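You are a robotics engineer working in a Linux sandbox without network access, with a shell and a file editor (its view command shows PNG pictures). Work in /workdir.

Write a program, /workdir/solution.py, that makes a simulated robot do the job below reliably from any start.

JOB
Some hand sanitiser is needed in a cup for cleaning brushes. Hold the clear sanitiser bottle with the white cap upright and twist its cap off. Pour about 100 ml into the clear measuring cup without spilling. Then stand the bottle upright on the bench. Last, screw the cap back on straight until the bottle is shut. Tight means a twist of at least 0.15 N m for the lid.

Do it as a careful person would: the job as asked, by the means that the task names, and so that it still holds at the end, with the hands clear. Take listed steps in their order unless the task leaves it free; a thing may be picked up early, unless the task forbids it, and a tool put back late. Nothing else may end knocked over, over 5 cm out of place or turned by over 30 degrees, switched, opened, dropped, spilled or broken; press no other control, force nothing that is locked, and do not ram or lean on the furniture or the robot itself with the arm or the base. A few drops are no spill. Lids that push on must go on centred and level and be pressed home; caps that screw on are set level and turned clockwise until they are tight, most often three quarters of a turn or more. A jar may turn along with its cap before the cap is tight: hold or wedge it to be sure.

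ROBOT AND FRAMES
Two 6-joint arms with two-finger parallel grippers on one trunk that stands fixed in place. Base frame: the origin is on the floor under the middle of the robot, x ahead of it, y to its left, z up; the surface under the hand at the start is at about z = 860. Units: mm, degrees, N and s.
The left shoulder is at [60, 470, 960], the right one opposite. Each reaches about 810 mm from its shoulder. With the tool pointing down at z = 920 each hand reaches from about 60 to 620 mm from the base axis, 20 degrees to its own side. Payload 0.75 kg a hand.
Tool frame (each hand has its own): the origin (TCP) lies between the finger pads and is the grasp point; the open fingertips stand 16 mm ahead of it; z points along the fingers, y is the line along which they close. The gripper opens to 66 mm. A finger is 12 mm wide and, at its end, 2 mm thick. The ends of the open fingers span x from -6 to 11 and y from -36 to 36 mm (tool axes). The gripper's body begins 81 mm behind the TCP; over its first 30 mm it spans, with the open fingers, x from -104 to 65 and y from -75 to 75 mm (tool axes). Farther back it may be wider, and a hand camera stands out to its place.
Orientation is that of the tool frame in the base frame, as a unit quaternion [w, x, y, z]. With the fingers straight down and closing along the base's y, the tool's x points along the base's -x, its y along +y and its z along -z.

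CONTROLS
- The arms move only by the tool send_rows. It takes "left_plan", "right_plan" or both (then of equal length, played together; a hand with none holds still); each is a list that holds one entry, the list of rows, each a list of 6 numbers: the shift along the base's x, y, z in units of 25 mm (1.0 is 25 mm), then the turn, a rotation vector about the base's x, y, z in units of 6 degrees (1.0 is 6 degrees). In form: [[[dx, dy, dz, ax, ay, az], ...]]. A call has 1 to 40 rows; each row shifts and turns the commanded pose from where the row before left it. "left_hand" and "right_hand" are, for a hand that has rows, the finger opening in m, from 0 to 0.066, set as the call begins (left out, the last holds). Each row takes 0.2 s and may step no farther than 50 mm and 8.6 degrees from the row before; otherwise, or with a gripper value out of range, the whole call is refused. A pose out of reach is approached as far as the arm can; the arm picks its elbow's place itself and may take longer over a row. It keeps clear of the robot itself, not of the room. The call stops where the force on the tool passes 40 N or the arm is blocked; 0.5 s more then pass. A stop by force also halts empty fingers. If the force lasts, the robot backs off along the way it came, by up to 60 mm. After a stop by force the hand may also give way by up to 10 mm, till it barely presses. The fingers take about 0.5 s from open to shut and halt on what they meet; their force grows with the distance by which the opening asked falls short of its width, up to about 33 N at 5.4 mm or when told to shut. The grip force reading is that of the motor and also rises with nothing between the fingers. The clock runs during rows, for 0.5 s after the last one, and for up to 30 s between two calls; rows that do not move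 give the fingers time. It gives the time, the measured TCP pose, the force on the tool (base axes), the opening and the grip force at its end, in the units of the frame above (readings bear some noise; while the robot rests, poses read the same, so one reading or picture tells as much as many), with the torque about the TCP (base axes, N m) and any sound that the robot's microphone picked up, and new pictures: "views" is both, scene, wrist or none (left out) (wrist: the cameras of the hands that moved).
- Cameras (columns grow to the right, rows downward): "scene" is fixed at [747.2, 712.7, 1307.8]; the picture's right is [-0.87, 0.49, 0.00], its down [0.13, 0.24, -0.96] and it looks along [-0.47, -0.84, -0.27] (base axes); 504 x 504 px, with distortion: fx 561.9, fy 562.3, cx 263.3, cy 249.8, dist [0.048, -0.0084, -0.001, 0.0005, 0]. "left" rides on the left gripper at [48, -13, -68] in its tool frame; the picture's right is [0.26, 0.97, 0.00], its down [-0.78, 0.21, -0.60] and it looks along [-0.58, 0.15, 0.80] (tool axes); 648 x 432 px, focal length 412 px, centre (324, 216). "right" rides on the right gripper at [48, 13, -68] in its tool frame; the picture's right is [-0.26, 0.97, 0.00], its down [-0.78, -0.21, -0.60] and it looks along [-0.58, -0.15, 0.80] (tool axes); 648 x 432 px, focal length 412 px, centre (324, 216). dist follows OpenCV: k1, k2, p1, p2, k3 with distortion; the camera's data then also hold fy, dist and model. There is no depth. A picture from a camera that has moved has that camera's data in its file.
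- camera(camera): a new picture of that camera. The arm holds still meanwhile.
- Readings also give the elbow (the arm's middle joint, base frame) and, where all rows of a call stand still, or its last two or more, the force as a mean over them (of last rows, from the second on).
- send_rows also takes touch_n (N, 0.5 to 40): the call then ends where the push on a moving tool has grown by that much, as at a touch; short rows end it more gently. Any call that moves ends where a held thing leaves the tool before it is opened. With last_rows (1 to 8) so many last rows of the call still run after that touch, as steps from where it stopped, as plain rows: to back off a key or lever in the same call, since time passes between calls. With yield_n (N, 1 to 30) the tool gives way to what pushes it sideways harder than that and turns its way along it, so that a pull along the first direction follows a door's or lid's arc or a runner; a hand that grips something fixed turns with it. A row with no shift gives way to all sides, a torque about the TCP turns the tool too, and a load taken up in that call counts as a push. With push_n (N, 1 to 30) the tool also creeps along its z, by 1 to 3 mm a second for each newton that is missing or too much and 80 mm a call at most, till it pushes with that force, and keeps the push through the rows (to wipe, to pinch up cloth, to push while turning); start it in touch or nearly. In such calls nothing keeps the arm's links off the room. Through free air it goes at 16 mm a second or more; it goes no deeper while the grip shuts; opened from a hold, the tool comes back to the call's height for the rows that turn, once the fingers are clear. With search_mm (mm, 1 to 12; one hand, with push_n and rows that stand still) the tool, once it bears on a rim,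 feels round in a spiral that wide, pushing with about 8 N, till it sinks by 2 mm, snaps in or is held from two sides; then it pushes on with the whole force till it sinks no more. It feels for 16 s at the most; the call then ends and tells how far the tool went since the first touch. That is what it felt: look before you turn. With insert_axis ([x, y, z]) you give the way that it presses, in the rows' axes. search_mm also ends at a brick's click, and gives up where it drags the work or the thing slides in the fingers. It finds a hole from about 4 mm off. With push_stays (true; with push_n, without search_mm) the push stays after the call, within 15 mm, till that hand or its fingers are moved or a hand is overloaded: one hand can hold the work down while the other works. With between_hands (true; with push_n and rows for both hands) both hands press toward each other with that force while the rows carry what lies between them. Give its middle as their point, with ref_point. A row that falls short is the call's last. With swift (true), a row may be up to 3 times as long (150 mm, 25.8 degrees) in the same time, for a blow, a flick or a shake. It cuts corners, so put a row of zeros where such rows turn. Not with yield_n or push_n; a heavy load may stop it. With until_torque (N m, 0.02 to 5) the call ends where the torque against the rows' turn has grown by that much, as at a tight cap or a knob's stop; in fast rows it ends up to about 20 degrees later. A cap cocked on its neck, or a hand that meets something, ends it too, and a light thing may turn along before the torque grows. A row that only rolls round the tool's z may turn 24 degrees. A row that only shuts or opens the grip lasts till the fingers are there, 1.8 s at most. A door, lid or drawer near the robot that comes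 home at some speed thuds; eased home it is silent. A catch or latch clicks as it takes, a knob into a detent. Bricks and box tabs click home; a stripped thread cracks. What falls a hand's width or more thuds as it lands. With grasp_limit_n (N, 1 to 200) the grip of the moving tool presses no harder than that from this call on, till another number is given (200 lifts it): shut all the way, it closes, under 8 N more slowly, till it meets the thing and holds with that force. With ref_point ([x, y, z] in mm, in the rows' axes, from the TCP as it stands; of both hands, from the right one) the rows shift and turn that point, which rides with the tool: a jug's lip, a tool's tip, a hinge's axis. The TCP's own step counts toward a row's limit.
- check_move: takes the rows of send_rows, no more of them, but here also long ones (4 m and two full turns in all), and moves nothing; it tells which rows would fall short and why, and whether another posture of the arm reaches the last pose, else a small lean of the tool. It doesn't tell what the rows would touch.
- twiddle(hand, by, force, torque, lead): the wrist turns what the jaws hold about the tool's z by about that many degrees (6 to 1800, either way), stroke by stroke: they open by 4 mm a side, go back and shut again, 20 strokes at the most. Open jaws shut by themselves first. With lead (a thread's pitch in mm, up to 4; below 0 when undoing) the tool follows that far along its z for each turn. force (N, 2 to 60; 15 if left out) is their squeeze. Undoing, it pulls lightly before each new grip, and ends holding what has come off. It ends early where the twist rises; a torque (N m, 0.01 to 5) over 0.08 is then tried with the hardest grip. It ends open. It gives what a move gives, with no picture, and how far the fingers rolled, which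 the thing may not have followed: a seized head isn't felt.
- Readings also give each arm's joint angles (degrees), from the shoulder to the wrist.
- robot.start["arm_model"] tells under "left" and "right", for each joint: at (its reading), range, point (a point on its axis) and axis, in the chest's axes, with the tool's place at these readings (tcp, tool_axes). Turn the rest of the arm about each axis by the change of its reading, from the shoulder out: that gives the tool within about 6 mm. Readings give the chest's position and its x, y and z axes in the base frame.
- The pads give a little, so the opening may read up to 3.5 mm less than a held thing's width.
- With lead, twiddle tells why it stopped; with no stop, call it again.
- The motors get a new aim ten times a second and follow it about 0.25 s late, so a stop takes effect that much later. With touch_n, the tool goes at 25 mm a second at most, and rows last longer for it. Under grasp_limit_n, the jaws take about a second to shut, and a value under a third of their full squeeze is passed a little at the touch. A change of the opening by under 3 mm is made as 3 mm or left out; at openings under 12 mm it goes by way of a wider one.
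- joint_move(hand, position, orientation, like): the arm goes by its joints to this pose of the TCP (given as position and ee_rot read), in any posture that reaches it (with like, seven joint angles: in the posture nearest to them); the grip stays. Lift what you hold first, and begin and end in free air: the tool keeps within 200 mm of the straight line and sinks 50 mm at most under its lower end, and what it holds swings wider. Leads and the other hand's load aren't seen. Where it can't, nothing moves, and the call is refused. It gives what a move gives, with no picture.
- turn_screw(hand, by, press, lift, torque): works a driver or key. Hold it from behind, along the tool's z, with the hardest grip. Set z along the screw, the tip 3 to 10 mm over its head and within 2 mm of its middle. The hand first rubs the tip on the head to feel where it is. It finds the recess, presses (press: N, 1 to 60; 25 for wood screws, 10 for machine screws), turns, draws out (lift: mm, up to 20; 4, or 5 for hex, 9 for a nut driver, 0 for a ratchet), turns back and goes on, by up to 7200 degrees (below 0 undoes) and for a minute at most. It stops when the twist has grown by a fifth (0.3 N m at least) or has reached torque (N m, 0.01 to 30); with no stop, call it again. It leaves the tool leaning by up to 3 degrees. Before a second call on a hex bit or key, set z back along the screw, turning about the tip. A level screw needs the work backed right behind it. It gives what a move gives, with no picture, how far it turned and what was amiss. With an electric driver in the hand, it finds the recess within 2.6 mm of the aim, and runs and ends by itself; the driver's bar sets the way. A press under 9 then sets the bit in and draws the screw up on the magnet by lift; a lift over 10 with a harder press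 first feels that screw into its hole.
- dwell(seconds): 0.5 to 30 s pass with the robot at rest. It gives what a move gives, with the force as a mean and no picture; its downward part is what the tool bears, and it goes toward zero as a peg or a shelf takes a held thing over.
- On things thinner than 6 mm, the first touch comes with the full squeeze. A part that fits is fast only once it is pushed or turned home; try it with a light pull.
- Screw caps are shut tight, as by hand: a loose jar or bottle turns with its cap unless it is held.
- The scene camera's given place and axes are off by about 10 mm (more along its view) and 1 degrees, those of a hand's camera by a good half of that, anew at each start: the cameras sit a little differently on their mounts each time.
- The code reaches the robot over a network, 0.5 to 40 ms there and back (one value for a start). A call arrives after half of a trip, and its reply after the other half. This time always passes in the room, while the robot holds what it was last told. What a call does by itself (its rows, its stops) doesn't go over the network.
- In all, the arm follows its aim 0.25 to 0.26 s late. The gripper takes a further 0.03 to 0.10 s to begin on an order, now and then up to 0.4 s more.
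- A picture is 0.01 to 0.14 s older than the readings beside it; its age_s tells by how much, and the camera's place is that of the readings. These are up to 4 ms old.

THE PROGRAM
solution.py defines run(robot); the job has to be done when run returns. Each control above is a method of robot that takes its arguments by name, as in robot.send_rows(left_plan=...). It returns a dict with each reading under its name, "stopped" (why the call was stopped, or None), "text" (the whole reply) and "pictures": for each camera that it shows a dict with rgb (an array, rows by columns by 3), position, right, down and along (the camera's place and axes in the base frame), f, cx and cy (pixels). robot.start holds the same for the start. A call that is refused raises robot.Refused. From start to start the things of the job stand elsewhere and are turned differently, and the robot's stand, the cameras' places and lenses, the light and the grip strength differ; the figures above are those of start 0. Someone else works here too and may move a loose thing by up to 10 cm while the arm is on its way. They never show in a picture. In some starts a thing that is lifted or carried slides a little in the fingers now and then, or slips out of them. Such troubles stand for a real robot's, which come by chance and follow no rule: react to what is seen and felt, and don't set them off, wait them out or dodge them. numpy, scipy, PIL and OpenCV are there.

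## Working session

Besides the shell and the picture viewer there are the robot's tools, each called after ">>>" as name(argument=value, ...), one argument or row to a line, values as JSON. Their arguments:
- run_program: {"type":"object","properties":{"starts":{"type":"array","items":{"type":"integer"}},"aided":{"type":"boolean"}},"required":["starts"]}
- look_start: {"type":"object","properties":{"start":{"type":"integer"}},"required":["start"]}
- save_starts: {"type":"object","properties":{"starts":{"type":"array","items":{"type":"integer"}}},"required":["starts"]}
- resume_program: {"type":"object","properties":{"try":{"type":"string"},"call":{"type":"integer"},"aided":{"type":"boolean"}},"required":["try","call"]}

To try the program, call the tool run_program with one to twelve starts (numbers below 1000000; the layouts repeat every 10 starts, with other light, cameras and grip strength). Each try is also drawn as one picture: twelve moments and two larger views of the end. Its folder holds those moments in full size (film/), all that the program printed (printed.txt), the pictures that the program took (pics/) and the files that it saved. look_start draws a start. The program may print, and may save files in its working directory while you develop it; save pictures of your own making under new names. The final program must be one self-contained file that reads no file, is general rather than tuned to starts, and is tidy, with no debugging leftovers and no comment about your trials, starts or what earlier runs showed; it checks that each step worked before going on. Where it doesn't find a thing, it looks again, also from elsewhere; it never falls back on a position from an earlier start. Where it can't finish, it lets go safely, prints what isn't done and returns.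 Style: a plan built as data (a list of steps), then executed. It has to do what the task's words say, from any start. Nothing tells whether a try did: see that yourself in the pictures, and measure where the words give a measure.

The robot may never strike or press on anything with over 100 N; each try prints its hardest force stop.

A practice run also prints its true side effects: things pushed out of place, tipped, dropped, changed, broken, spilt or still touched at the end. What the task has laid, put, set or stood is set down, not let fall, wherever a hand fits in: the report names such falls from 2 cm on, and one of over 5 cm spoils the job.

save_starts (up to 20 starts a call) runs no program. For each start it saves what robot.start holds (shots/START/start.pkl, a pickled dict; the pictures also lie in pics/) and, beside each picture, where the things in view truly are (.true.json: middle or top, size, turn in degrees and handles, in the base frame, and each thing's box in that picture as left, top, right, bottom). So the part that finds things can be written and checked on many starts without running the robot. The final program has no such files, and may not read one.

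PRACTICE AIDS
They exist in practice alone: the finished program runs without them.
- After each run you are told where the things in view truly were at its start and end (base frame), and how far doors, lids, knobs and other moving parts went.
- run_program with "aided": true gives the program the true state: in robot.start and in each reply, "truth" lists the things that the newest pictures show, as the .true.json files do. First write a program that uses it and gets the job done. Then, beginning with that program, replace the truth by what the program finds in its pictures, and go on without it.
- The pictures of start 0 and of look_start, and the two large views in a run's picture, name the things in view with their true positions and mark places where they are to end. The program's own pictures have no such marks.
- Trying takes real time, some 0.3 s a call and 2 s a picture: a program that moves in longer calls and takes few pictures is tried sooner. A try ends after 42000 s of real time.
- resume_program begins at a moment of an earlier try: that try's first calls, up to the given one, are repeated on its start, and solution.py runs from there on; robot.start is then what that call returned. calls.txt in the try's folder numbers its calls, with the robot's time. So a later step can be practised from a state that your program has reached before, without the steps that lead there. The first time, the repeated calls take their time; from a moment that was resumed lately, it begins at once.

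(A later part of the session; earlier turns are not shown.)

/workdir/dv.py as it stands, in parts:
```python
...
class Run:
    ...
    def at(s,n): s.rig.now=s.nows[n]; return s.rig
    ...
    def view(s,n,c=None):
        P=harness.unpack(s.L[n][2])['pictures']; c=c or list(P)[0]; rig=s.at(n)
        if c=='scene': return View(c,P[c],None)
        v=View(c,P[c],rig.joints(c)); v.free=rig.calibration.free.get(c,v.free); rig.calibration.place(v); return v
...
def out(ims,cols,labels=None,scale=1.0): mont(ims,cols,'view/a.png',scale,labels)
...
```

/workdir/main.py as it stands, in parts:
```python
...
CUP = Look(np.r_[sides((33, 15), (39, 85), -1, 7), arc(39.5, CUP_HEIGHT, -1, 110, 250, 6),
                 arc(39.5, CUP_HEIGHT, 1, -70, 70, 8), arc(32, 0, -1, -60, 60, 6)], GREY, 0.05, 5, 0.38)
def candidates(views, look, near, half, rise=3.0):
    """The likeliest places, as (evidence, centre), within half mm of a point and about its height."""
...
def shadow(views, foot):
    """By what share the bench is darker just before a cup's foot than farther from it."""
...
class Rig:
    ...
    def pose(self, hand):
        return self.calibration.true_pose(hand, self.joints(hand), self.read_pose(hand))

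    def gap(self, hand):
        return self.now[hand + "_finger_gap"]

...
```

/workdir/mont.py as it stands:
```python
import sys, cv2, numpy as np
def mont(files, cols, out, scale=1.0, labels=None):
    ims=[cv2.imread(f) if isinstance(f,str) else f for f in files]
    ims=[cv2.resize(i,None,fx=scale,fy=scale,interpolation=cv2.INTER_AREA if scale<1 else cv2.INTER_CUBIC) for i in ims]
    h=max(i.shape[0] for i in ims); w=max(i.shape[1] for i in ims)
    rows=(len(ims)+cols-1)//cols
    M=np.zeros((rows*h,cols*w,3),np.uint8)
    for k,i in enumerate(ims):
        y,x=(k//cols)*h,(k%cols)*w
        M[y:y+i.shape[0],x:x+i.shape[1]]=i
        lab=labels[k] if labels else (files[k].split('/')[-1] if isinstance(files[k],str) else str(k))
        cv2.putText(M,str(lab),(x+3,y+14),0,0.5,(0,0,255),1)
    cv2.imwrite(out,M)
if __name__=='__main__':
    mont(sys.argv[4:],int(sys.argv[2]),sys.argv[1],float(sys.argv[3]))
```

```bash
cd /workdir && cp final.py solution.py; rm -f FAULTS; for d in $(ls -d runs/*_start* | sort | tail -3); do echo "=== $d"; grep -vE " level | dose |STEP" $d/out.txt | cut -c1-170 | grep -E "Trying|FAULT|hands|pour|still|reads|done|stopped|Traceback|Error|seat|real|thud|heard|CAP_TOP" ; done
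```

```text
=== runs/017_start24
18 t24 hands left [ 360. -110.  860.] -62.65012421993013 False
43 t78 locate ['CAP_TOP'] 0.87 [ 370.7 -109.6 1040.9] [ 2.8 -1.  -0.1]
FAULT after twist the cap off
   [50 send_rows t=95.4] heard: thud
55 t105 locate ['CAP_TOP'] 0.51 [ 336.8  -46.5 1041.7] [-31.1  62.2   0.7]
55 t105 locate ['CAP_TOP'] 0.44 [ 375.2 -103.4 1037.5] [ 7.4  5.2 -3.5]
55 t105 locate ['CAP_TOP'] 0.44 [ 375.2 -103.4 1037.5] [ 7.4  5.2 -3.5]
55 t105 locate ['CAP_TOP'] 0.35 [ 364.8  -68.  1040.8] [-3.1 40.7 -0.2]
55 t105 locate ['CAP_TOP'] 0.31 [ 336.2 -217.8 1040.8] [ -31.7 -109.2   -0.2]
Trying to lay the cap down: the cap is not where it was.
60 t111 locate ['CAP_TOP'] 0.41 [ 156.3 -167.6  875.9] [-127.7   39.1   -0.1]
60 t111 locate ['CAP_TOP'] 0.38 [ 359.2 -100.2  876.8] [ 75.2 106.5   0.8]
60 t111 locate ['CAP_TOP'] 0.31 [ 320.7 -124.   875.4] [36.7 82.7 -0.6]
60 t111 locate ['CAP_TOP'] 0.27 [ 207.6 -116.5  875.4] [-76.4  90.2  -0.6]
60 t111 locate ['CAP_TOP'] 0.07 [ 283.5 -209.8  876.4] [-0.5 -3.2  0.4]
63 t114 locate ['CAP_TOP'] 0.87 [ 425.8 -148.4  875.7] [141.8  58.3  -0.3]
63 t114 pour -61.37908046518821 1 [ 508.2 -158.4 1005.5] [ -3.6  37.3 -92.7]
143 t164 still 105.2561715932847
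179 t204 locate ['CAP_TOP'] 0.87 [ 427.5 -147.6  875.8] [ 1.6  0.8 -0.2]
Trying to screw the cap on: there is no clear way to the cap.
Trying to screw the cap on: neither hand has a clear way with the bottle.
Trying to screw the cap on: neither hand has a clear way with the bottle.
Trying to screw the cap on: neither hand has a clear way with the bottle.
Trying to screw the cap on: neither hand has a clear way with the bottle.
Trying to screw the cap on: neither hand has a clear way with the bottle.
Trying to screw the cap on: neither hand has a clear way with the bottle.
Trying to screw the cap on: neither hand has a clear way with the bottle.
Trying to screw the cap on: neither hand has a clear way with the bottle.
Trying to screw the cap on: neither hand has a clear way with the bottle.
Trying to screw the cap on: neither hand has a clear way with the bottle.
Trying to screw the cap on: neither hand has a clear way with the bottle.
The cup reads 105 ml of the 100 wanted.
Not done: screw the cap on.
real 3751 s cpu 78 s calls 257
=== runs/017_start28
18 t24 hands left [300. -80. 860.] -66.4252937980874 False
62 t88 locate ['CAP_TOP'] 0.87 [ 302.6  -77.  1040.7] [ 1.   3.2 -0.3]
FAULT after twist the cap off
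   [71 send_rows t=107.6] heard: thud
76 t117 locate ['CAP_TOP'] 0.47 [ 308.1  -87.9 1042.6] [ 6.5 -7.7  1.6]
76 t117 locate ['CAP_TOP'] 0.45 [ 307.9  -55.1 1040.9] [ 6.4 25.1 -0.1]
76 t117 locate ['CAP_TOP'] 0.38 [ 303.6  -74.9 1040. ] [ 2.1  5.3 -1. ]
76 t117 locate ['CAP_TOP'] 0.29 [ 293.5 -178.7 1042.6] [ -8.1 -98.5   1.6]
76 t117 locate ['CAP_TOP'] 0.28 [ 195.4 -149.7 1041.7] [-106.2  -69.4    0.7]
Trying to lay the cap down: the cap is not where it was.
80 t122 locate ['CAP_TOP'] 0.87 [ 270.7 -224.8  876. ] [ 37.3 -35.    0. ]
80 t122 pour -46.5349145685206 1 [ 476.2  -68.1 1011.2] [ -8.   55.3 -82.9]
161 t174 still 92.97610977997351
193 t206 locate ['CAP_TOP'] 0.87 [ 270.1 -225.8  876.7] [-0.6 -1.   0.7]
196 t211 locate ['CAP_TOP'] 0.87 [ 272.3 -224.2  875. ] [ 3.2  1.5 -1.7]
208 t228 seat [-0.4 -0.6  3.3]
   [209 send_rows t=235.3] stopped in row 35 (right hand): the torque grew by the amount asked; the commanded pose is now the measured one
   [210 send_rows t=236.4] stopped in row 3 (right hand): the torque grew by the amount asked; the commanded pose is now the measured one
213 t240 locate ['CAP_TOP'] 0.84 [ 298.7  -80.8 1039. ] [-2.4 -2.  -1.7]
The cup reads 93 ml of the 100 wanted.
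All steps are done.
real 3479 s cpu 36 s calls 220
=== runs/017_start29
18 t24 hands right [300.  70. 860.] 66.03751102542182 False
Trying to stand the bottle where both hands reach it: the bottle does not stand flat.
Trying to stand the bottle where both hands reach it: the bottle does not stand flat.
86 t110 locate ['CAP_TOP'] 0.87 [ 298.9   70.1 1042.4] [3.2 1.5 1.4]
FAULT after twist the cap off
   [93 send_rows t=128.6] heard: thud
98 t138 locate ['CAP_TOP'] 0.67 [ 307.1   34.1 1040.9] [ 11.5 -34.5  -0.1]
98 t138 locate ['CAP_TOP'] 0.50 [ 303.3   65.8 1038.6] [ 7.6 -2.8 -2.4]
98 t138 locate ['CAP_TOP'] 0.50 [ 303.3   65.8 1038.6] [ 7.6 -2.8 -2.4]
98 t138 locate ['CAP_TOP'] 0.32 [ 306.6  109.7 1040.7] [10.9 41.1 -0.3]
98 t138 locate ['CAP_TOP'] 0.31 [ 278.9   -6.3 1040.5] [-16.8 -74.9  -0.5]
Trying to lay the cap down: the cap is not where it was.
103 t144 locate ['CAP_TOP'] 0.87 [344.1 143.5 876.5] [113.5 -36.5   0.5]
103 t144 pour 18.883635968823796 1 [ 314.9  256.7 1004.5] [ 24.1 -28.7 -92.7]
Trying to pour 100 ml: there is no clear way to pour and to watch the cup.
Trying to pour 100 ml: neither hand has a clear way with the bottle.
Trying to pour 100 ml: neither hand has a clear way with the bottle.
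Trying to pour 100 ml: neither hand has a clear way with the bottle.
Trying to pour 100 ml: neither hand has a clear way with the bottle.
Trying to pour 100 ml: neither hand has a clear way with the bottle.
Trying to pour 100 ml: neither hand has a clear way with the bottle.
Trying to pour 100 ml: neither hand has a clear way with the bottle.
The cup reads 0 ml of the 100 wanted.
Not done: pour 100 ml; stand the bottle on the bench; screw the cap on.
real 2241 s cpu 111 s calls 155
```

```bash
cd /workdir && grep -vE " level | dose " runs/017_start29/out.txt | cut -c1-150 | sed -n '1,200p' | grep -vE "settle|lower" | awk 'NR<48 || /CUP|pour|Trying|hands/' | head -70; echo; grep -vE " level | dose |settle|lower|held" runs/017_start24/out.txt | cut -c1-150 | tail -24 | head -12
```

```text
0 t0 STEP find the bottle and the cup
18 t24 cal [-0.6  0.2  0.1  1.4 -2.3  0.8 -1.2 -3.2  1.6 -0.4 -0.1  0.2  0.2  0.3 -0.3 -0.4 -1.3 -2.9 -1.6 -5.1  5.7 -0.1 -0.6 -0.2] [0.  0.  1.7]
18 t24 locate ['SHUT_BOTTLE'] 0.76 [395.6 -98.4 860.4] [-84.4 -98.4   0.4]
18 t24 locate ['CUP'] 0.58 [436.9 154.4 861.5] [-43.1 154.4   1.5]
18 t24 STEP share the work between the hands
18 t24 hands right [300.  70. 860.] 66.03751102542182 False
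18 t24 STEP take the bottle
25 t55 locate ['SHUT_BOTTLE'] 0.86 [398.5 -96.3 858.3] [ 2.9  2.1 -1.7]
29 t62 locate ['CAP_FROM_BELOW'] 0.83 [393.9 -99.3 861.6] [-4.6 -3.   1.6]
31 t64 locate ['CAP_FROM_BELOW'] 0.82 [393.8 -99.3 861.1] [-0.1 -0.   1.1]
36 t69 held 0.41 [99.9  1.  -2.1 -0.5]
36 t69 STEP stand the bottle where both hands reach it
37 t69 held 0.42 [99.2 -0.2 -2.1  0.8]
39 t71 held 0.38 [99.3 -0.4 -2.2  0.8]
41 t72 held 0.41 [99.4 -0.1 -2.2  0.7]
43 t74 held 0.48 [99.1  0.7 -1.9 -0.1]
45 t76 held 0.08 [100.4  -2.8  -2.1  -0.7]
47 t78 held 0.04 [97.4 -3.7  1.4 -0.6]
51 t82 held 0.15 [98.3 -0.5 -0.6 -0.1]
Trying to stand the bottle where both hands reach it: the bottle does not stand flat.
51 t82 STEP stand the bottle where both hands reach it
52 t82 held 0.16 [96.6 -1.4 -2.9 -0.4]
54 t83 held 0.19 [99.2  0.1 -2.5  0.2]
56 t85 held 0.14 [99.4  0.1 -1.   0.3]
58 t86 held 0.03 [97.5 -4.8 -2.  -0.8]
62 t90 held 0.23 [97.6 -1.  -1.2 -0.4]
Trying to stand the bottle where both hands reach it: the bottle does not stand flat.
62 t90 STEP stand the bottle where both hands reach it
63 t90 held 0.22 [99.4 -1.7 -1.3 -0.5]
65 t91 held 0.19 [95.4 -4.3 -2.2 -0.9]
67 t93 held 0.22 [98.  -2.1 -2.2 -0.6]
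69 t94 held 0.05 [100.7  -1.6  -0.3  -0.2]
73 t98 held 0.22 [93.9 -2.  -1.4 -0.6]
75 t100 locate ['RING_FROM_BELOW'] 0.37 [296.5  68.  859.4] [-3.1 -6.8 -0.6]
78 t102 held 0.65 [99.4  2.5 -2.4  2.9]
81 t105 STEP twist the cap off
82 t105 held 0.54 [99.5  4.5 -2.5  2.2]
86 t110 locate ['CAP_TOP'] 0.87 [ 298.9   70.1 1042.4] [3.2 1.5 1.4]
90 t124 lifted 24.76032423621382
FAULT after twist the cap off
   [93 send_rows t=128.6] heard: thud
94 t130 STEP lay the cap down
98 t138 locate ['CAP_TOP'] 0.67 [ 307.1   34.1 1040.9] [ 11.5 -34.5  -0.1]
98 t138 locate ['CAP_TOP'] 0.50 [ 303.3   65.8 1038.6] [ 7.6 -2.8 -2.4]
98 t138 locate ['CAP_TOP'] 0.50 [ 303.3   65.8 1038.6] [ 7.6 -2.8 -2.4]
98 t138 locate ['CAP_TOP'] 0.32 [ 306.6  109.7 1040.7] [10.9 41.1 -0.3]
98 t138 locate ['CAP_TOP'] 0.31 [ 278.9   -6.3 1040.5] [-16.8 -74.9  -0.5]
Trying to lay the cap down: the cap is not where it was.
103 t144 STEP pour 100 ml
103 t144 pour 18.883635968823796 1 [ 314.9  256.7 1004.5] [ 24.1 -28.7 -92.7]
106 t147 locate ['CUP'] 0.58 [304.  56. 860.] [-133.   -98.5   -0. ]
Trying to pour 100 ml: there is no clear way to pour and to watch the cup.
106 t147 STEP pour 100 ml
Trying to pour 100 ml: neither hand has a clear way with the bottle.
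115 t163 STEP pour 100 ml
Trying to pour 100 ml: neither hand has a clear way with the bottle.
121 t180 STEP pour 100 ml
Trying to pour 100 ml: neither hand has a clear way with the bottle.
127 t196 STEP pour 100 ml
Trying to pour 100 ml: neither hand has a clear way with the bottle.
133 t211 STEP pour 100 ml
Trying to pour 100 ml: neither hand has a clear way with the bottle.
139 t226 STEP pour 100 ml
Trying to pour 100 ml: neither hand has a clear way with the bottle.
145 t241 STEP pour 100 ml
Trying to pour 100 ml: neither hand has a clear way with the bottle.
Not done: pour 100 ml; stand the bottle on the bench; screw the cap on.

Trying to screw the cap on: neither hand has a clear way with the bottle.
199 t234 STEP screw the cap on
Trying to screw the cap on: neither hand has a clear way with the bottle.
205 t242 STEP screw the cap on
Trying to screw the cap on: neither hand has a clear way with the bottle.
211 t251 STEP screw the cap on
Trying to screw the cap on: neither hand has a clear way with the bottle.
217 t261 STEP screw the cap on
Trying to screw the cap on: neither hand has a clear way with the bottle.
223 t270 STEP screw the cap on
Trying to screw the cap on: neither hand has a clear way with the bottle.
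229 t278 STEP screw the cap on
```

```bash
cd /workdir && cat > t52.py <<'EOF'
from dv import *
R=Run('017_start29'); ims=[];lab=[]
for n in (31,36,43,45,47,51,75,78,106):
    v=R.view(n); ims.append(v.rgb[:,:,::-1].copy()); lab.append(str(n))
out(ims,3,lab,0.82)
v=R.view(106)
for s,c in candidates([v],CUP,np.array([436.9,154.4,860]),130): print('%.2f'%s,c,shadow([v],c))
EOF
python3 t52.py
```

```text
0.58 [304.   54.  858.5] 0.11876398
0.55 [436.6 152.8 862.9] 0.044022262
0.55 [436.6 152.8 862.9] 0.044022262
0.34 [515.4  52.8 858.8] 0.0039025545
0.27 [308.3 130.3 858.3] -0.00033196807
```

View /workdir/view/a.png

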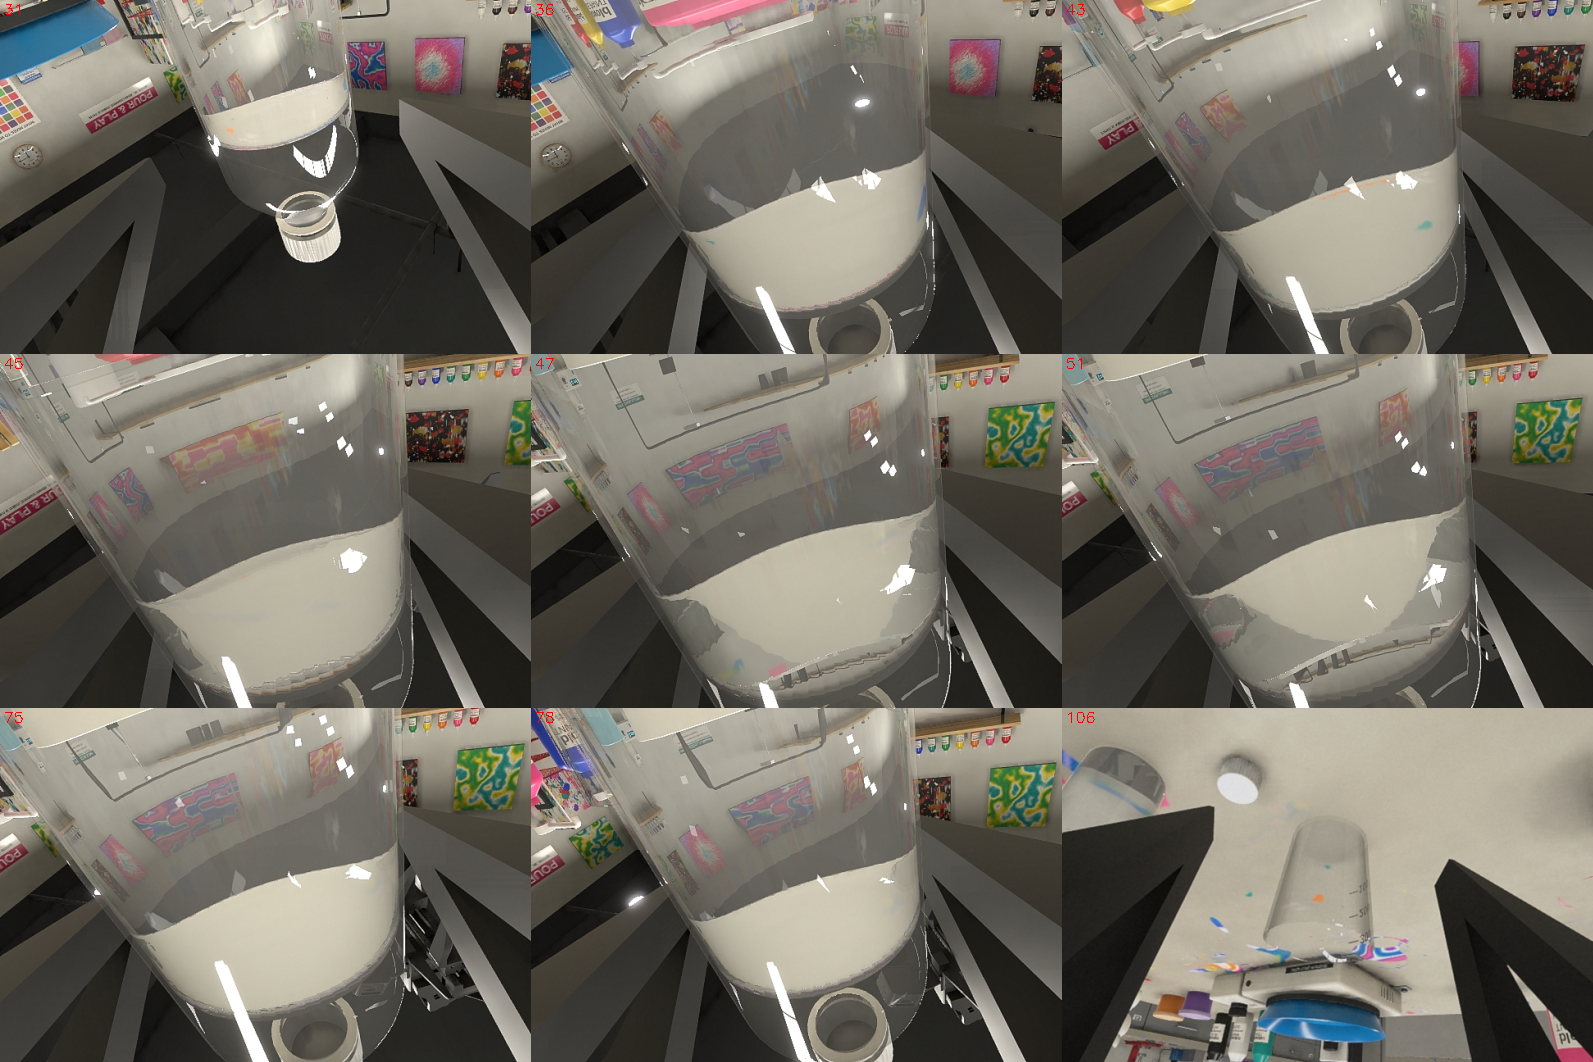

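```bash
cd /workdir && sed -n '/^29 t62/,/^86 t110/p' runs/017_start29/out.txt | cut -c1-170; cat > t53.py <<'EOF'
from dv import *
R=Run('017_start29')
for n in range(33,82):
    if R.L[n][0]!='camera':
        rig=R.at(n); P=rig.pose('right'); print(n,P.p,'pitch %.1f roll %.1f'%(math.degrees(math.asin(-P.R[2,2])),math.degrees(math.asin(P.R[2,1]))),'gap',rig.gap('right'),rig.now['right_wrist_force'])
EOF
python3 t53.py; for d in runs/016* runs/017* runs/012* runs/010*; do [ -f $d/out.txt ] && echo "$(basename $d) $(grep ' held ' $d/out.txt | awk '{printf "%s ", substr($4,2)}')"; done | cut -c1-220
```

```text
29 t62 locate ['CAP_FROM_BELOW'] 0.83 [393.9 -99.3 861.6] [-4.6 -3.   1.6]
31 t64 locate ['CAP_FROM_BELOW'] 0.82 [393.8 -99.3 861.1] [-0.1 -0.   1.1]
32 t66 settle right [-1.8  2.1 -1.   0.2  0.4  0.4]
33 t67 settle right [ 1.4 -2.  -0.1 -0.1 -0.3 -0.3]
34 t68 settle right [-0.2  1.1  0.5 -0.  -0.1  0.1]
36 t69 held 0.41 [99.9  1.  -2.1 -0.5]
36 t69 STEP stand the bottle where both hands reach it
37 t69 held 0.42 [99.2 -0.2 -2.1  0.8]
39 t71 held 0.38 [99.3 -0.4 -2.2  0.8]
41 t72 held 0.41 [99.4 -0.1 -2.2  0.7]
43 t74 held 0.48 [99.1  0.7 -1.9 -0.1]
45 t76 held 0.08 [100.4  -2.8  -2.1  -0.7]
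47 t78 held 0.04 [97.4 -3.7  1.4 -0.6]
48 t80 settle right [-0.2  0.1  1.2  0.1 -0.  -0.1]
49 t81 lower right 14.3 0.3 -> 10.5 lag 14.0 [-0.8, -3.3, 10.3]
51 t82 held 0.15 [98.3 -0.5 -0.6 -0.1]
Trying to stand the bottle where both hands reach it: the bottle does not stand flat.
51 t82 STEP stand the bottle where both hands reach it
52 t82 held 0.16 [96.6 -1.4 -2.9 -0.4]
54 t83 held 0.19 [99.2  0.1 -2.5  0.2]
56 t85 held 0.14 [99.4  0.1 -1.   0.3]
58 t86 held 0.03 [97.5 -4.8 -2.  -0.8]
59 t87 settle right [ 0.7  0.4 -7.9 -0.2  0.4 -0.4]
60 t89 lower right 23.4 9.1 -> 10.8 lag 14.3 [-4.8, -11.5, 10.9]
62 t90 held 0.23 [97.6 -1.  -1.2 -0.4]
Trying to stand the bottle where both hands reach it: the bottle does not stand flat.
62 t90 STEP stand the bottle where both hands reach it
63 t90 held 0.22 [99.4 -1.7 -1.3 -0.5]
65 t91 held 0.19 [95.4 -4.3 -2.2 -0.9]
67 t93 held 0.22 [98.  -2.1 -2.2 -0.6]
69 t94 held 0.05 [100.7  -1.6  -0.3  -0.2]
70 t96 settle right [ 1.9  0.8 -6.9 -0.7  0.1  0. ]
71 t97 lower right 22.4 9.2 -> 9.7 lag 13.2 [-5.3, -12.2, 9.5]
73 t98 held 0.22 [93.9 -2.  -1.4 -0.6]
75 t100 locate ['RING_FROM_BELOW'] 0.37 [296.5  68.  859.4] [-3.1 -6.8 -0.6]
76 t100 settle right [ 0.2  1.9  0.1  0.2 -0.3 -0. ]
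78 t102 held 0.65 [99.4  2.5 -2.4  2.9]
79 t103 lower right 7.2 -0.1 -> 3.8 lag 7.3 [-1.2, 0.7, 7.5]
80 t104 lower right 7.3 0.2 -> 3.6 lag 14.4 [-2.8, -2.5, 11.2]
81 t105 STEP twist the cap off
82 t105 held 0.54 [99.5  4.5 -2.5  2.2]
86 t110 locate ['CAP_TOP'] 0.87 [ 298.9   70.1 1042.4] [3.2 1.5 1.4]
33 [392.5 -97.3 963.1] pitch 0.1 roll 0.2 gap 66.0 [-7.9, -9.7, 4.1]
34 [ 394.1 -100.5  962.4] pitch 0.0 roll 0.1 gap 66.0 [2.7, 4.5, 4.9]
35 [ 394.1 -100.9  962.6] pitch -0.1 roll -0.0 gap 50.8 [3.2, 2.4, 6.4]
38 [ 395.1 -100.1  980.8] pitch 0.9 roll 0.0 gap 50.8 [-2.5, -0.8, -14.4]
40 [ 394.6 -100.9  987.7] pitch 0.1 roll -0.0 gap 50.8 [9.4, 10.9, -11.2]
42 [361.9 -43.6 990.8] pitch -0.6 roll -0.2 gap 50.8 [-6.9, -11.1, 1.7]
44 [331.3  10.9 988.7] pitch 0.1 roll 0.2 gap 49.4 [-6.8, -14.2, 1.1]
46 [300.1  71.1 986.6] pitch -0.1 roll -0.1 gap 48.9 [-5.8, -14.7, 2.3]
48 [298.6  70.7 969.9] pitch -0.6 roll -0.1 gap 48.9 [2.4, 3.8, 3.9]
49 [297.8  70.7 969.5] pitch -2.3 roll -0.4 gap 48.9 [-0.8, -3.3, 10.3]
50 [297.7  70.9 969.4] pitch -1.2 roll -0.4 gap 48.7 [2.8, 1.6, -1.1]
53 [296.6  71.7 982.2] pitch 0.4 roll -0.1 gap 48.6 [-0.4, -1.5, -11.1]
55 [299.5  71.  990.5] pitch -1.6 roll -0.5 gap 48.6 [2.0, 4.4, -11.9]
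57 [300.9  68.5 986.5] pitch 0.1 roll 0.2 gap 48.6 [6.6, 13.6, -11.6]
59 [297.7  70.4 978.9] pitch -1.0 roll -0.3 gap 48.6 [-4.3, -10.2, 4.6]
60 [297.3  72.9 969.8] pitch -3.3 roll -0.3 gap 48.7 [-4.8, -11.5, 10.9]
61 [297.6  74.  969.2] pitch -2.3 roll -0.2 gap 48.6 [0.0, -0.1, -3.2]
64 [297.2  74.2 980.8] pitch -0.8 roll -0.3 gap 48.6 [0.8, 1.3, -13.4]
66 [297.3  73.9 987.4] pitch -2.2 roll -0.2 gap 48.6 [2.2, 5.2, -11.4]
68 [302.2  67.6 987.2] pitch 0.1 roll -0.2 gap 48.6 [6.9, 15.7, -12.6]
70 [296.5  69.9 977.9] pitch -1.4 roll 0.2 gap 48.6 [-4.4, -10.1, 3.9]
71 [297.2  72.4 968.7] pitch -3.0 roll 0.2 gap 48.7 [-5.3, -12.2, 9.5]
72 [297.4  72.9 968.3] pitch -2.3 roll 0.3 gap 48.7 [1.2, -1.1, -2.4]
74 [297.3  72.9 967.9] pitch -2.0 roll 0.2 gap 65.7 [1.6, 1.4, -1.4]
76 [296.5  66.  962.8] pitch 0.3 roll 0.2 gap 65.7 [4.8, 12.7, -10.4]
77 [296.1  65.1 962.9] pitch 0.5 roll 0.0 gap 52.2 [6.4, 13.7, -1.0]
79 [296.1  65.  963. ] pitch 0.1 roll -0.3 gap 52.1 [-1.2, 0.7, 7.5]
80 [296.2  64.9 962.8] pitch -0.8 roll -0.3 gap 52.1 [-2.8, -2.5, 11.2]
81 [296.1  65.  962.8] pitch -0.7 roll -0.3 gap 52.1 [-1.1, -1.1, 3.1]
016_start23 .66 .78 .77 .77 .77 .78 .78 .77 .64 .76 .70 .49 .74 .73 .80 .80 .80 .46 .48 .58 .74 .74 .74 .74 .75 .65 .75 .76 .81 .77 .79 
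016_start25 .71 .72 .72 .72 .75 .74 .71 .62 .63 .52 .60 .57 .62 .76 .67 .73 .79 .77 .82 .68 .71 .72 .54 .67 .62 .68 .82 .53 
016_start27 .64 .66 .66 .63 .68 .71 .74 .65 .74 .77 .73 .70 .74 .71 .76 .64 .64 .72 .77 .77 .78 .80 .71 .72 .69 .70 .64 .68 .63 .68 .79 .69 
016_start28 .78 .80 .79 .79 .80 .80 .79 .79 .78 .80 .80 
017_start24 .68 .74 .68 .60 .67 .74 .76 .71 .75 .75 .73 .72 .67 .67 .67 .55 .66 .72 .77 .77 .77 .80 
017_start28 .79 .80 .79 .79 .79 .79 .79 .80 .79 .80 .80 .80 .80 .80 .80 .80 .80 .69 .69 .67 .66 .73 .80 .80 .80 .80 .81 .81 .80 .74 
017_start29 .41 .42 .38 .41 .48 .08 .04 .15 .16 .19 .14 .03 .23 .22 .19 .22 .05 .22 .65 .54 .73 
012_start20 .73 .77 .77 .77 .77 .77 .73 .69 .72 .77 .69 .71 .73 .76 .77 .77 .76 .77 .79 .80 .83 .74 .78 .86 .82 .81 .78 .69 .68 .70 .75 .73 .73 .73 .77 .67 .72 .76 .72 .76 .68 
012_start21 .78 .81 .79 .76 .82 .82 .81 .78 .78 .75 .73 .73 .73 .70 .77 .77 .77 .77 .78 .77 .72 .81 .82 .82 .77 .76 .74 .65 .68 .76 .79 .77 .79 .78 
012_start22 .63 .74 .74 .74 .75 .75 .77 .81 .83 .83 .77 .69 .72 .73 .81 .81 .81 .81 .65 .64 .66 .65 .66 .66 .67 .75 .71 .73 .79 .67 
012_start23 .77 .80 .79 .80 .80 .79 .80 .79 .75 .80 .74 .79 .80 .80 .80 .50 .20 .72 .81 .75 .80 .79 .79 .38 .14 .47 .73 .72 .76 .74 .74 .69 .78 .78 .78 .75 .79 .76 .79 .78 .79 
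012_start24 .70 .73 .73 .72 .61 .72 .76 .77 .72 .76 .77 .76 .73 .67 .64 .61 .65 .69 .79 .77 .81 .77 .81 .77 .79 .74 
012_start25 .71 .73 .73 .74 .73 .73 .66 .74 .72 .81 .81 .81 .81 .81 .79 .86 .69 .63 .64 .66 .67 .66 .65 .68 .78 .78 .81 .79 .77 .79 .63 
012_start29 .56 .62 .77 .67 .74 .38 .70 .49 .75 .86 .84 .76 .75 .74 .84 .74 .61 .73 .78 .82 .81 .74 .69 .81 .76 .77 
012_start30 .79 .81 .83 .81 .84 .84 .83 .76 .76 .78 .67 .69 .70 .68 .68 .73 .74 .85 
012_start31 .71 .77 .77 .77 .77 .77 .80 .79 .78 .62 .66 .64 .75 .76 .77 .77 .77 .68 .75 .87 .67 .66 .63 .62 .57 .62 .70 .66 .74 .81 .87 .82 .77 .82 .73 .80 .64 
012_start32 .74 .77 .77 .77 .77 .77 .79 .79 .81 .82 .75 .79 .81 .71 .77 .77 .77 .77 .58 .62 .68 .70 .70 .70 .70 .77 .76 .77 .78 .78 .80 .76 
010_start20 .80 .80 .80 .73 .73 .73 .73 .82 .70 .77 .72 .77 .67 .72 .64 .65 .77 .72 .80 .65 .76 .78 .70 
010_start21 .81 .81 .81 .73 .74 .73 .80 .82 .72 .78 .77 .72 .75 .79 .70 .80 .82 .77 .81 .78 .81 .80 
010_start22 .67 .67 .76 .76 .70 .82 .77 .78 .70 .73 .71 .57 .69 .67 .68 .74 .74 .77 .80 .74 
010_start23 .80 .80 .80 .80 .67 .76 .77 .75 .73 .81 .81 .31 .74 .74 .74 .78 .79 .79 .77 .78 
010_start24 .69 .69 .73 .80 .76 .63 .71 .74 .70 .72 .65 .63 .57 .63 .79 .77 .78 .77 .79 .69 
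010_start25 .74 .74 .74 .72 .69 .69 .69 .79 .76 .77 .77 .71 .58 .58 .57 .67 .80 .83 .77 .86 .77 .85 .78 .86 .74 .69 
010_start26 .77 .77 .77 .77 .77 .79 .79 .76 .71 .77 .77 .66 .71 .71 .53 .57 .74 .77 .77 .79 
010_start27 .62 .62 .60 .76 .72 .73 .71 .79 .63 .77 .78 .79 .67 .67 .56 .67 .77 .82 .79 .68 
010_start28 .78 .78 .78 .78 .78 .80 .80 .80 .73 .80 .80 .67 .79 .72 .80 .80 .79 .79 .80 .78 
010_start29 .54 .54 .56 .55 .46 .44 .42 .50 .77 .75 .74 
```

```bash
cd /workdir && wc -l src/*.py && cat src/0_head.py src/a_geometry.py
```

```text
   22 src/0_head.py
  143 src/a_geometry.py
  261 src/b_calib.py
  107 src/c_edges.py
  145 src/d_find.py
  173 src/e_motion.py
  301 src/f_plan.py
  560 src/g_steps.py
   59 src/h_run.py
    3 src/z_dev.py
 1774 total
"""Uncap a sanitiser bottle, pour 100 ml into the clear measuring cup, stand it down and cap it.

Lengths are in mm and angles in degrees, in the robot's base frame.
"""
import collections
import itertools
import math

import cv2
import numpy as np
from scipy import linalg, ndimage, sparse, spatial
from scipy.spatial.transform import Rotation

BENCH = 860.0
BOTTLE_RADIUS, BOTTLE_HEIGHT, MOUTH_RADIUS = 28.0, 178.0, 12.0
RING_HEIGHT = 160.7  # of the white ring on the bottle's neck
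CAP_RADIUS, CAP_HEIGHT, SHUT_HEIGHT = 14.0, 16.0, 181.0
THREAD_PITCH = 6.0
SEATED = 4.5  # how much higher than shut the cap sits before its thread takes
CUP_RADIUS, CUP_HEIGHT = 40.0, 95.0
CUP_BORE, CUP_FLARE, CUP_FLOOR = 31.0, 0.075, 2.0  # inner radius at the foot, its growth with height, floor
DOSE, LEEWAY = 100.0, 15.0  # ml
# ---------------------------------------------------------------- geometry

UP = np.array([0.0, 0.0, 1.0])


def turn(vector):
    """Rotation matrix of a rotation vector given in degrees."""
    return cv2.Rodrigues(np.radians(np.asarray(vector, float)))[0]


def turn_of(matrix):
    """Rotation vector, in degrees, of a rotation matrix."""
    return np.degrees(Rotation.from_matrix(matrix).as_rotvec())


def about_y(angle):
    c, s = math.cos(math.radians(angle)), math.sin(math.radians(angle))
    return np.array([[c, 0, s], [0, 1, 0], [-s, 0, c]])


def about_z(angle):
    c, s = math.cos(math.radians(angle)), math.sin(math.radians(angle))
    return np.array([[c, -s, 0], [s, c, 0], [0, 0, 1]])


def unit(v):
    return v / (np.linalg.norm(v, axis=-1, keepdims=True) + 1e-12)


def heading_of(v):
    return math.degrees(math.atan2(v[1], v[0]))


def toward(heading):
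    return about_z(heading)[:, 0]


def angle_between(a, b):
    return math.degrees(math.acos(np.clip(unit(a) @ unit(b), -1, 1)))


def align(a, b):
    """The least rotation that takes direction a to direction b."""
    axis = np.cross(a, b)
    return turn(axis / (np.linalg.norm(axis) + 1e-12) * angle_between(a, b))


def cross_matrices(v):
    m = np.zeros(v.shape[:-1] + (3, 3))
    m[..., 0, 1], m[..., 0, 2], m[..., 1, 2] = -v[..., 2], v[..., 1], -v[..., 0]
    return m - np.swapaxes(m, -1, -2)


class Pose:
    """A place p and axes R."""

    def __init__(self, p, R=None):
        self.p = np.array(p, float)
        self.R = np.eye(3) if R is None else R

    def __mul__(self, other):
        return Pose(self.p + self.R @ other.p, self.R @ other.R)

    def inverse(self):
        return Pose(-self.R.T @ self.p, self.R.T)

    def to_world(self, points):
        return np.asarray(points) @ self.R.T + self.p

    def to_local(self, points):
        return (np.asarray(points) - self.p) @ self.R

    def shifted(self, by):
        return Pose(self.p + by, self.R)

    def turned(self, rotation, about):
        return Pose(about + rotation @ (self.p - about), rotation @ self.R)

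    def step_to(self, other):
        """Shift (mm) and turn (degrees) that lead to the other pose."""
        return np.r_[other.p - self.p, turn_of(other.R @ self.R.T)]

    def stepped(self, step):
        return Pose(self.p + step[:3], turn(step[3:]) @ self.R)


def tool_axes(heading, pitch, roll=0.0):
    """Axes of a tool that points along a heading, pitched down from level and rolled."""
    return about_z(heading) @ about_y(90 + pitch) @ about_z(roll)


# ---------------------------------------------------------------- kinematics

SIDE = {"left": -1, "right": 1}
OTHER = {"left": "right", "right": "left"}
SHOULDER = {"left": np.array([60.0, 470.0, 960.0]), "right": np.array([60.0, -470.0, 960.0])}
UPPER_ARM = np.array([59.55, 0.0, 300.0])
FOREARM = 300.0
WRIST_TO_TCP = 200.0
JOINT_LOW = np.array([-175, -104, 2, -175, -105, -175])
JOINT_HIGH = np.array([175, 70, 178, 175, 126, 175])


def chain(hand, q):
    """A point on each joint's axis, the axes, and the tool's pose at joint angles q."""
    shoulder = SHOULDER[hand]
    upper = about_z(q[0]) @ about_y(q[1])
    elbow = shoulder + upper @ UPPER_ARM
    fore = upper @ about_y(q[2]) @ about_z(q[3])
    wrist = elbow + fore[:, 2] * FOREARM
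    R = fore @ about_y(q[4]) @ about_z(q[5])
    points = np.array([shoulder, shoulder, elbow, wrist, wrist, wrist])
    axes = np.array([UP, upper[:, 1], upper[:, 1], fore[:, 2], fore[:, 1], R[:, 2]])
    return points, axes, Pose(wrist + R[:, 2] * WRIST_TO_TCP, R)


def forward(hand, q):
    return chain(hand, q)[2]


def joints_for(hand, pose, near=None):
    """Elbow-up joint angles for a tool pose, or None where it is out of reach."""
    d = pose.p - pose.R[:, 2] * WRIST_TO_TCP - SHOULDER[hand]
    upper = np.linalg.norm(UPPER_ARM)
    crook = math.degrees(math.atan2(UPPER_ARM[0], UPPER_ARM[2]))
    cosine = (d @ d - upper ** 2 - FOREARM ** 2) / (2 * upper * FOREARM)
    if abs(cosine) > 1:
        return None
    bend = math.acos(cosine)
    lean = math.atan2(math.hypot(d[0], d[1]), d[2])
    lean -= math.atan2(FOREARM * math.sin(bend), upper + FOREARM * cosine)
    arm = [heading_of(d), math.degrees(lean) - crook, math.degrees(bend) + crook]
    M = (about_z(arm[0]) @ about_y(arm[1] + arm[2])).T @ pose.R
    wrist = np.degrees([math.atan2(M[1, 2], M[0, 2]), math.acos(np.clip(M[2, 2], -1, 1)),
                        math.atan2(M[2, 1], -M[2, 0])])
    flipped = (wrist * [1, -1, 1] + [360, 180, 360]) % 360 - 180
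    forearm_roll = 0.0 if near is None else near[3]
    return np.r_[arm, min((wrist, flipped), key=lambda w: abs(w[0] - forearm_roll))]


def joint_room(q):
    """Degrees left to the nearest joint limit."""
    return -np.inf if q is None else min((q - JOINT_LOW).min(), (JOINT_HIGH - q).min())
```

```bash
cd /workdir && cat src/d_find.py
```

```text
# ---------------------------------------------------------------- finding the things

# How a thing looks: its outline, the colours and contrast that show it, the step to search in,
# and the least evidence that counts as having found it.
Look = collections.namedtuple("Look", "outline colour faint step enough")


def ring(height, facing):
    """The white neck ring, seen from above (facing 1) or from below (-1)."""
    return np.r_[arc(13.7, height - facing, 1, -80, 80, 10), arc(13.7, height + facing, 1, 100, 260, 10),
                 arc(10.7, height + facing, -1, count=16)]


BOTTLE_FOOT = arc(27, 0, -1, -70, 70, 8)
SHUT_BOTTLE = Look(np.r_[arc(13.5, SHUT_HEIGHT, 1, count=16), BOTTLE_FOOT], WHITENESS, 0.08, 6, 0.48)
OPEN_BOTTLE = Look(np.r_[ring(RING_HEIGHT, 1)[::2], BOTTLE_FOOT], WHITENESS, 0.08, 3, 0.4)
RING_FROM_ABOVE = Look(ring(RING_HEIGHT, 1), WHITENESS, 0.08, 2, 0.5)
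RING_FROM_BELOW = Look(ring(RING_HEIGHT, -1), GREY, 0.05, 2, 0.35)
CAP_FROM_BELOW = Look(np.r_[ring(RING_HEIGHT, -1)[10:], arc(13.7, SHUT_HEIGHT, 1, -70, 70, 10),
                            sides((CAP_RADIUS, 167), (CAP_RADIUS, 179), 1, 5)], GREY, 0.08, 2.5, 0.57)
CAP_TOP = Look(arc(13.5, 0, 1), WHITENESS, 0.06, 2.5, 0.74)
HELD_CAP = Look(np.r_[arc(13.4, -0.5, 0, 80, 280, 20), arc(12.5, 0, -1, -55, 55, 8), arc(13.6, -1, 1, -55, 55, 8),
                      arc(CAP_RADIUS, -15, 0, -65, 65, 14)], REDNESS, 0.04, 1, 0.55)
CUP = Look(np.r_[sides((33, 15), (39, 85), -1, 7), arc(39.5, CUP_HEIGHT, -1, 110, 250, 6),
                 arc(39.5, CUP_HEIGHT, 1, -70, 70, 8), arc(32, 0, -1, -60, 60, 6)], GREY, 0.05, 5, 0.38)


def candidates(views, look, near, half, rise=3.0):
    """The likeliest places, as (evidence, centre), within half mm of a point and about its height."""
    centres = grid(near, [*np.broadcast_to(half, 2), 0], look.step)
    scores, found = evidence(views, look, centres, 0.6 * look.step), []
    nearby = np.linalg.norm(centres - near, axis=1) < 12
    for _, centre in peaks(centres, scores, 25, 4) + peaks(centres[nearby], scores[nearby], 25, 1):
        fine = grid(centre, [look.step, look.step, rise], look.step / 3)
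        centre = fine[np.argmax(evidence(views, look, fine, 0.4 * look.step))]
        centre = fit(views, look, lambda x: (x, UP), centre, [3, 3, rise], np.r_[centre[:2], near[2]])
        found.append((evidence(views, look, centre[None], 0.4 * look.step)[0], centre))
    return sorted(found, key=lambda candidate: -candidate[0])


def locate(views, look, near, half, rise=3.0):
    """Where a thing is, or None. The clear cup is told from opaque ones by casting no shadow."""
    for score, centre in candidates(views, look, near, half, rise):
        DEBUG('locate', [k for k, v in globals().items() if v is look], '%.2f' % score, centre, centre - near)  #D
        if score > look.enough and not (look is CUP and shadow(views, centre) > 0.16):
            return centre
    return None


def shadow(views, foot):
    """By what share the bench is darker just before a cup's foot than farther from it."""
    shares = []
    for view in views:
        light = view.shades(1.5, GREY)
        close, far = (view.sample(light, trace(view, arc(r, 0, 0, -50, 50, 9), foot)[0][0]) for r in (39, 75))
        shares += [1 - a / b for a, b in zip(close, far) if np.isfinite(a + b) and b > 0.5]
    return np.median(shares) if shares else 0.0


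def find_held(view, look, tool, model, usual, trials, spread, before=None):
    """The pose in the tool's frame, model(numbers), of a thing that the hand holds; None if it is not seen.

    It takes more evidence to find it far from the pose that it had before.
    """
    def placed(numbers):
        pose = tool * model(numbers)
        return pose.p, pose.R[:, 2]

    def score(several, reach):
        centres, axes = np.array([placed(numbers) for numbers in several]).swapaxes(0, 1)
        height = look.outline[:, 1].mean()
        jump = np.linalg.norm(centres + axes * height - (tool * before).to_world(UP * height), axis=1) if before else 0
        return evidence([view], look, centres, reach * look.step, axes) - 0.25 * np.minimum(jump / 9, 1) ** 2

    fits = [fit([view], look, placed, numbers, spread, usual) for _, numbers in peaks(trials, score(trials, 0.6), 3, 4)]
    scores = score(fits, 0.4)
    DEBUG('held %.2f' % scores.max(), fits[np.argmax(scores)])  #D
    return model(fits[np.argmax(scores)]) if scores.max() > look.enough else None


def bottle_in_hand(view, tool, before):
    """The bottle's foot in the tool that holds it; it may have slid and swivelled between the pads."""
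    def model(numbers):
        height, swivel, sideways, ahead = numbers
        return Pose([0, sideways, ahead], about_y(swivel - 90)) * Pose(-UP * height)

    trials = np.insert(grid([118, 0, 0], [27, 24, 3], 1.5), 3, 0, 1)
    return find_held(view, RING_FROM_BELOW, tool, model, [GRIP_HEIGHT, 0, 0, 0], trials, [15, 6, 3, 3], before)


def cap_in_hand(view, tool):
    """The top of the cap in the tool that holds it from above."""
    def model(numbers):
        return Pose(numbers[:3], about_y(180 + numbers[3]))

    trials = np.concatenate([np.insert(grid([1, 0, 4], [9, 1, 8], 1), 3, tilt, 1) for tilt in range(-20, 21, 10)])
    return find_held(view, HELD_CAP, tool, model, [1, 0, CAP_GRIP, 0], trials, [5, 2, 5, 10])


def volume_in_cup(level):
    """The ml under a level so high over the bench."""
    low, high = CUP_BORE + CUP_FLARE * CUP_FLOOR, CUP_BORE + CUP_FLARE * level
    return math.pi * max(0.0, level - CUP_FLOOR) * (low ** 2 + low * high + high ** 2) / 3000


def blueness(view, points):
    rgb = cv2.GaussianBlur(np.float32(view.rgb), (0, 0), 0.8) + 8
    return view.sample(np.where(view.free, np.log(rgb[..., 2] / rgb[..., 0]), np.nan), points)


def read_cup(view, empty, cup, least):
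    """The ml in the cup, known to be least or more, or None: up to its level, dark or glaring, the cup is bluer."""
    levels = np.arange(-10, 70, 0.5)
    far_wall = np.concatenate([arc(CUP_BORE + CUP_FLARE * level, level, 0, 120, 240, 32) for level in levels])
    points = trace(view, far_wall, cup)[0].reshape(len(levels), -1, 3)
    change = blueness(view, points) - (blueness(empty, points) if empty else 0)
    wet = np.nan_to_num(np.clip((change - np.nanmedian(change[levels > 45])) / 0.06, 0, 1)).mean(1)
    volumes = np.array([volume_in_cup(level) for level in levels[19:-20]])
    scores = np.convolve(wet, np.repeat([-0.05, 0.05], 20), "valid") * (volumes >= least)
    DEBUG('level %.2f@%.1f' % (scores.max(), volumes[np.argmax(scores)]))  #D
    return volumes[np.argmax(scores)] if scores.max() > 0.4 else None


def map_bench(views, known):
    """Clear spots on the bench, and cylinders (x, y, radius, top) round all that stands there but the known."""
    cells = grid([480, 0, BENCH], [330, 620, 0], 10)
    light = []
    for view in views:
        seen = view.sample(np.where(view.free, cv2.GaussianBlur(np.float32(view.rgb.max(2)), (0, 0), 2), np.nan), cells)
        light.append(seen / np.nanpercentile(seen, 65))
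    cells = cells.reshape(len(np.unique(cells[:, 0])), -1, 3)
    light = np.ma.median(np.ma.masked_invalid(light), 0).filled(np.nan).reshape(cells.shape[:2])
    light /= ndimage.percentile_filter(np.nan_to_num(light, nan=0.9), 75, 19)
    dark = ndimage.binary_opening(light < 0.9, np.ones((3, 3)))
    for foot in known:
        dark &= np.linalg.norm(cells - foot, axis=2) > 70
    bare = ndimage.binary_opening(np.isfinite(light) & ~dark, np.ones((5, 5)))
    spots = cells[::3, ::3][ndimage.distance_transform_edt(np.pad(bare, 1))[1:-1:3, 1:-1:3] > 4.5]
    left, others = dark & (np.cumsum(bare, 0) > 3), []
    depth = 10 * ndimage.distance_transform_edt(left)
    while left.any():
        k = np.unravel_index(np.argmax(depth * left), left.shape)
        others.append([*cells[k][:2], depth[k] + 12, BENCH + 140])
        left &= np.linalg.norm(cells - cells[k], axis=2) > depth[k] + 22
    return list(spots), others
```

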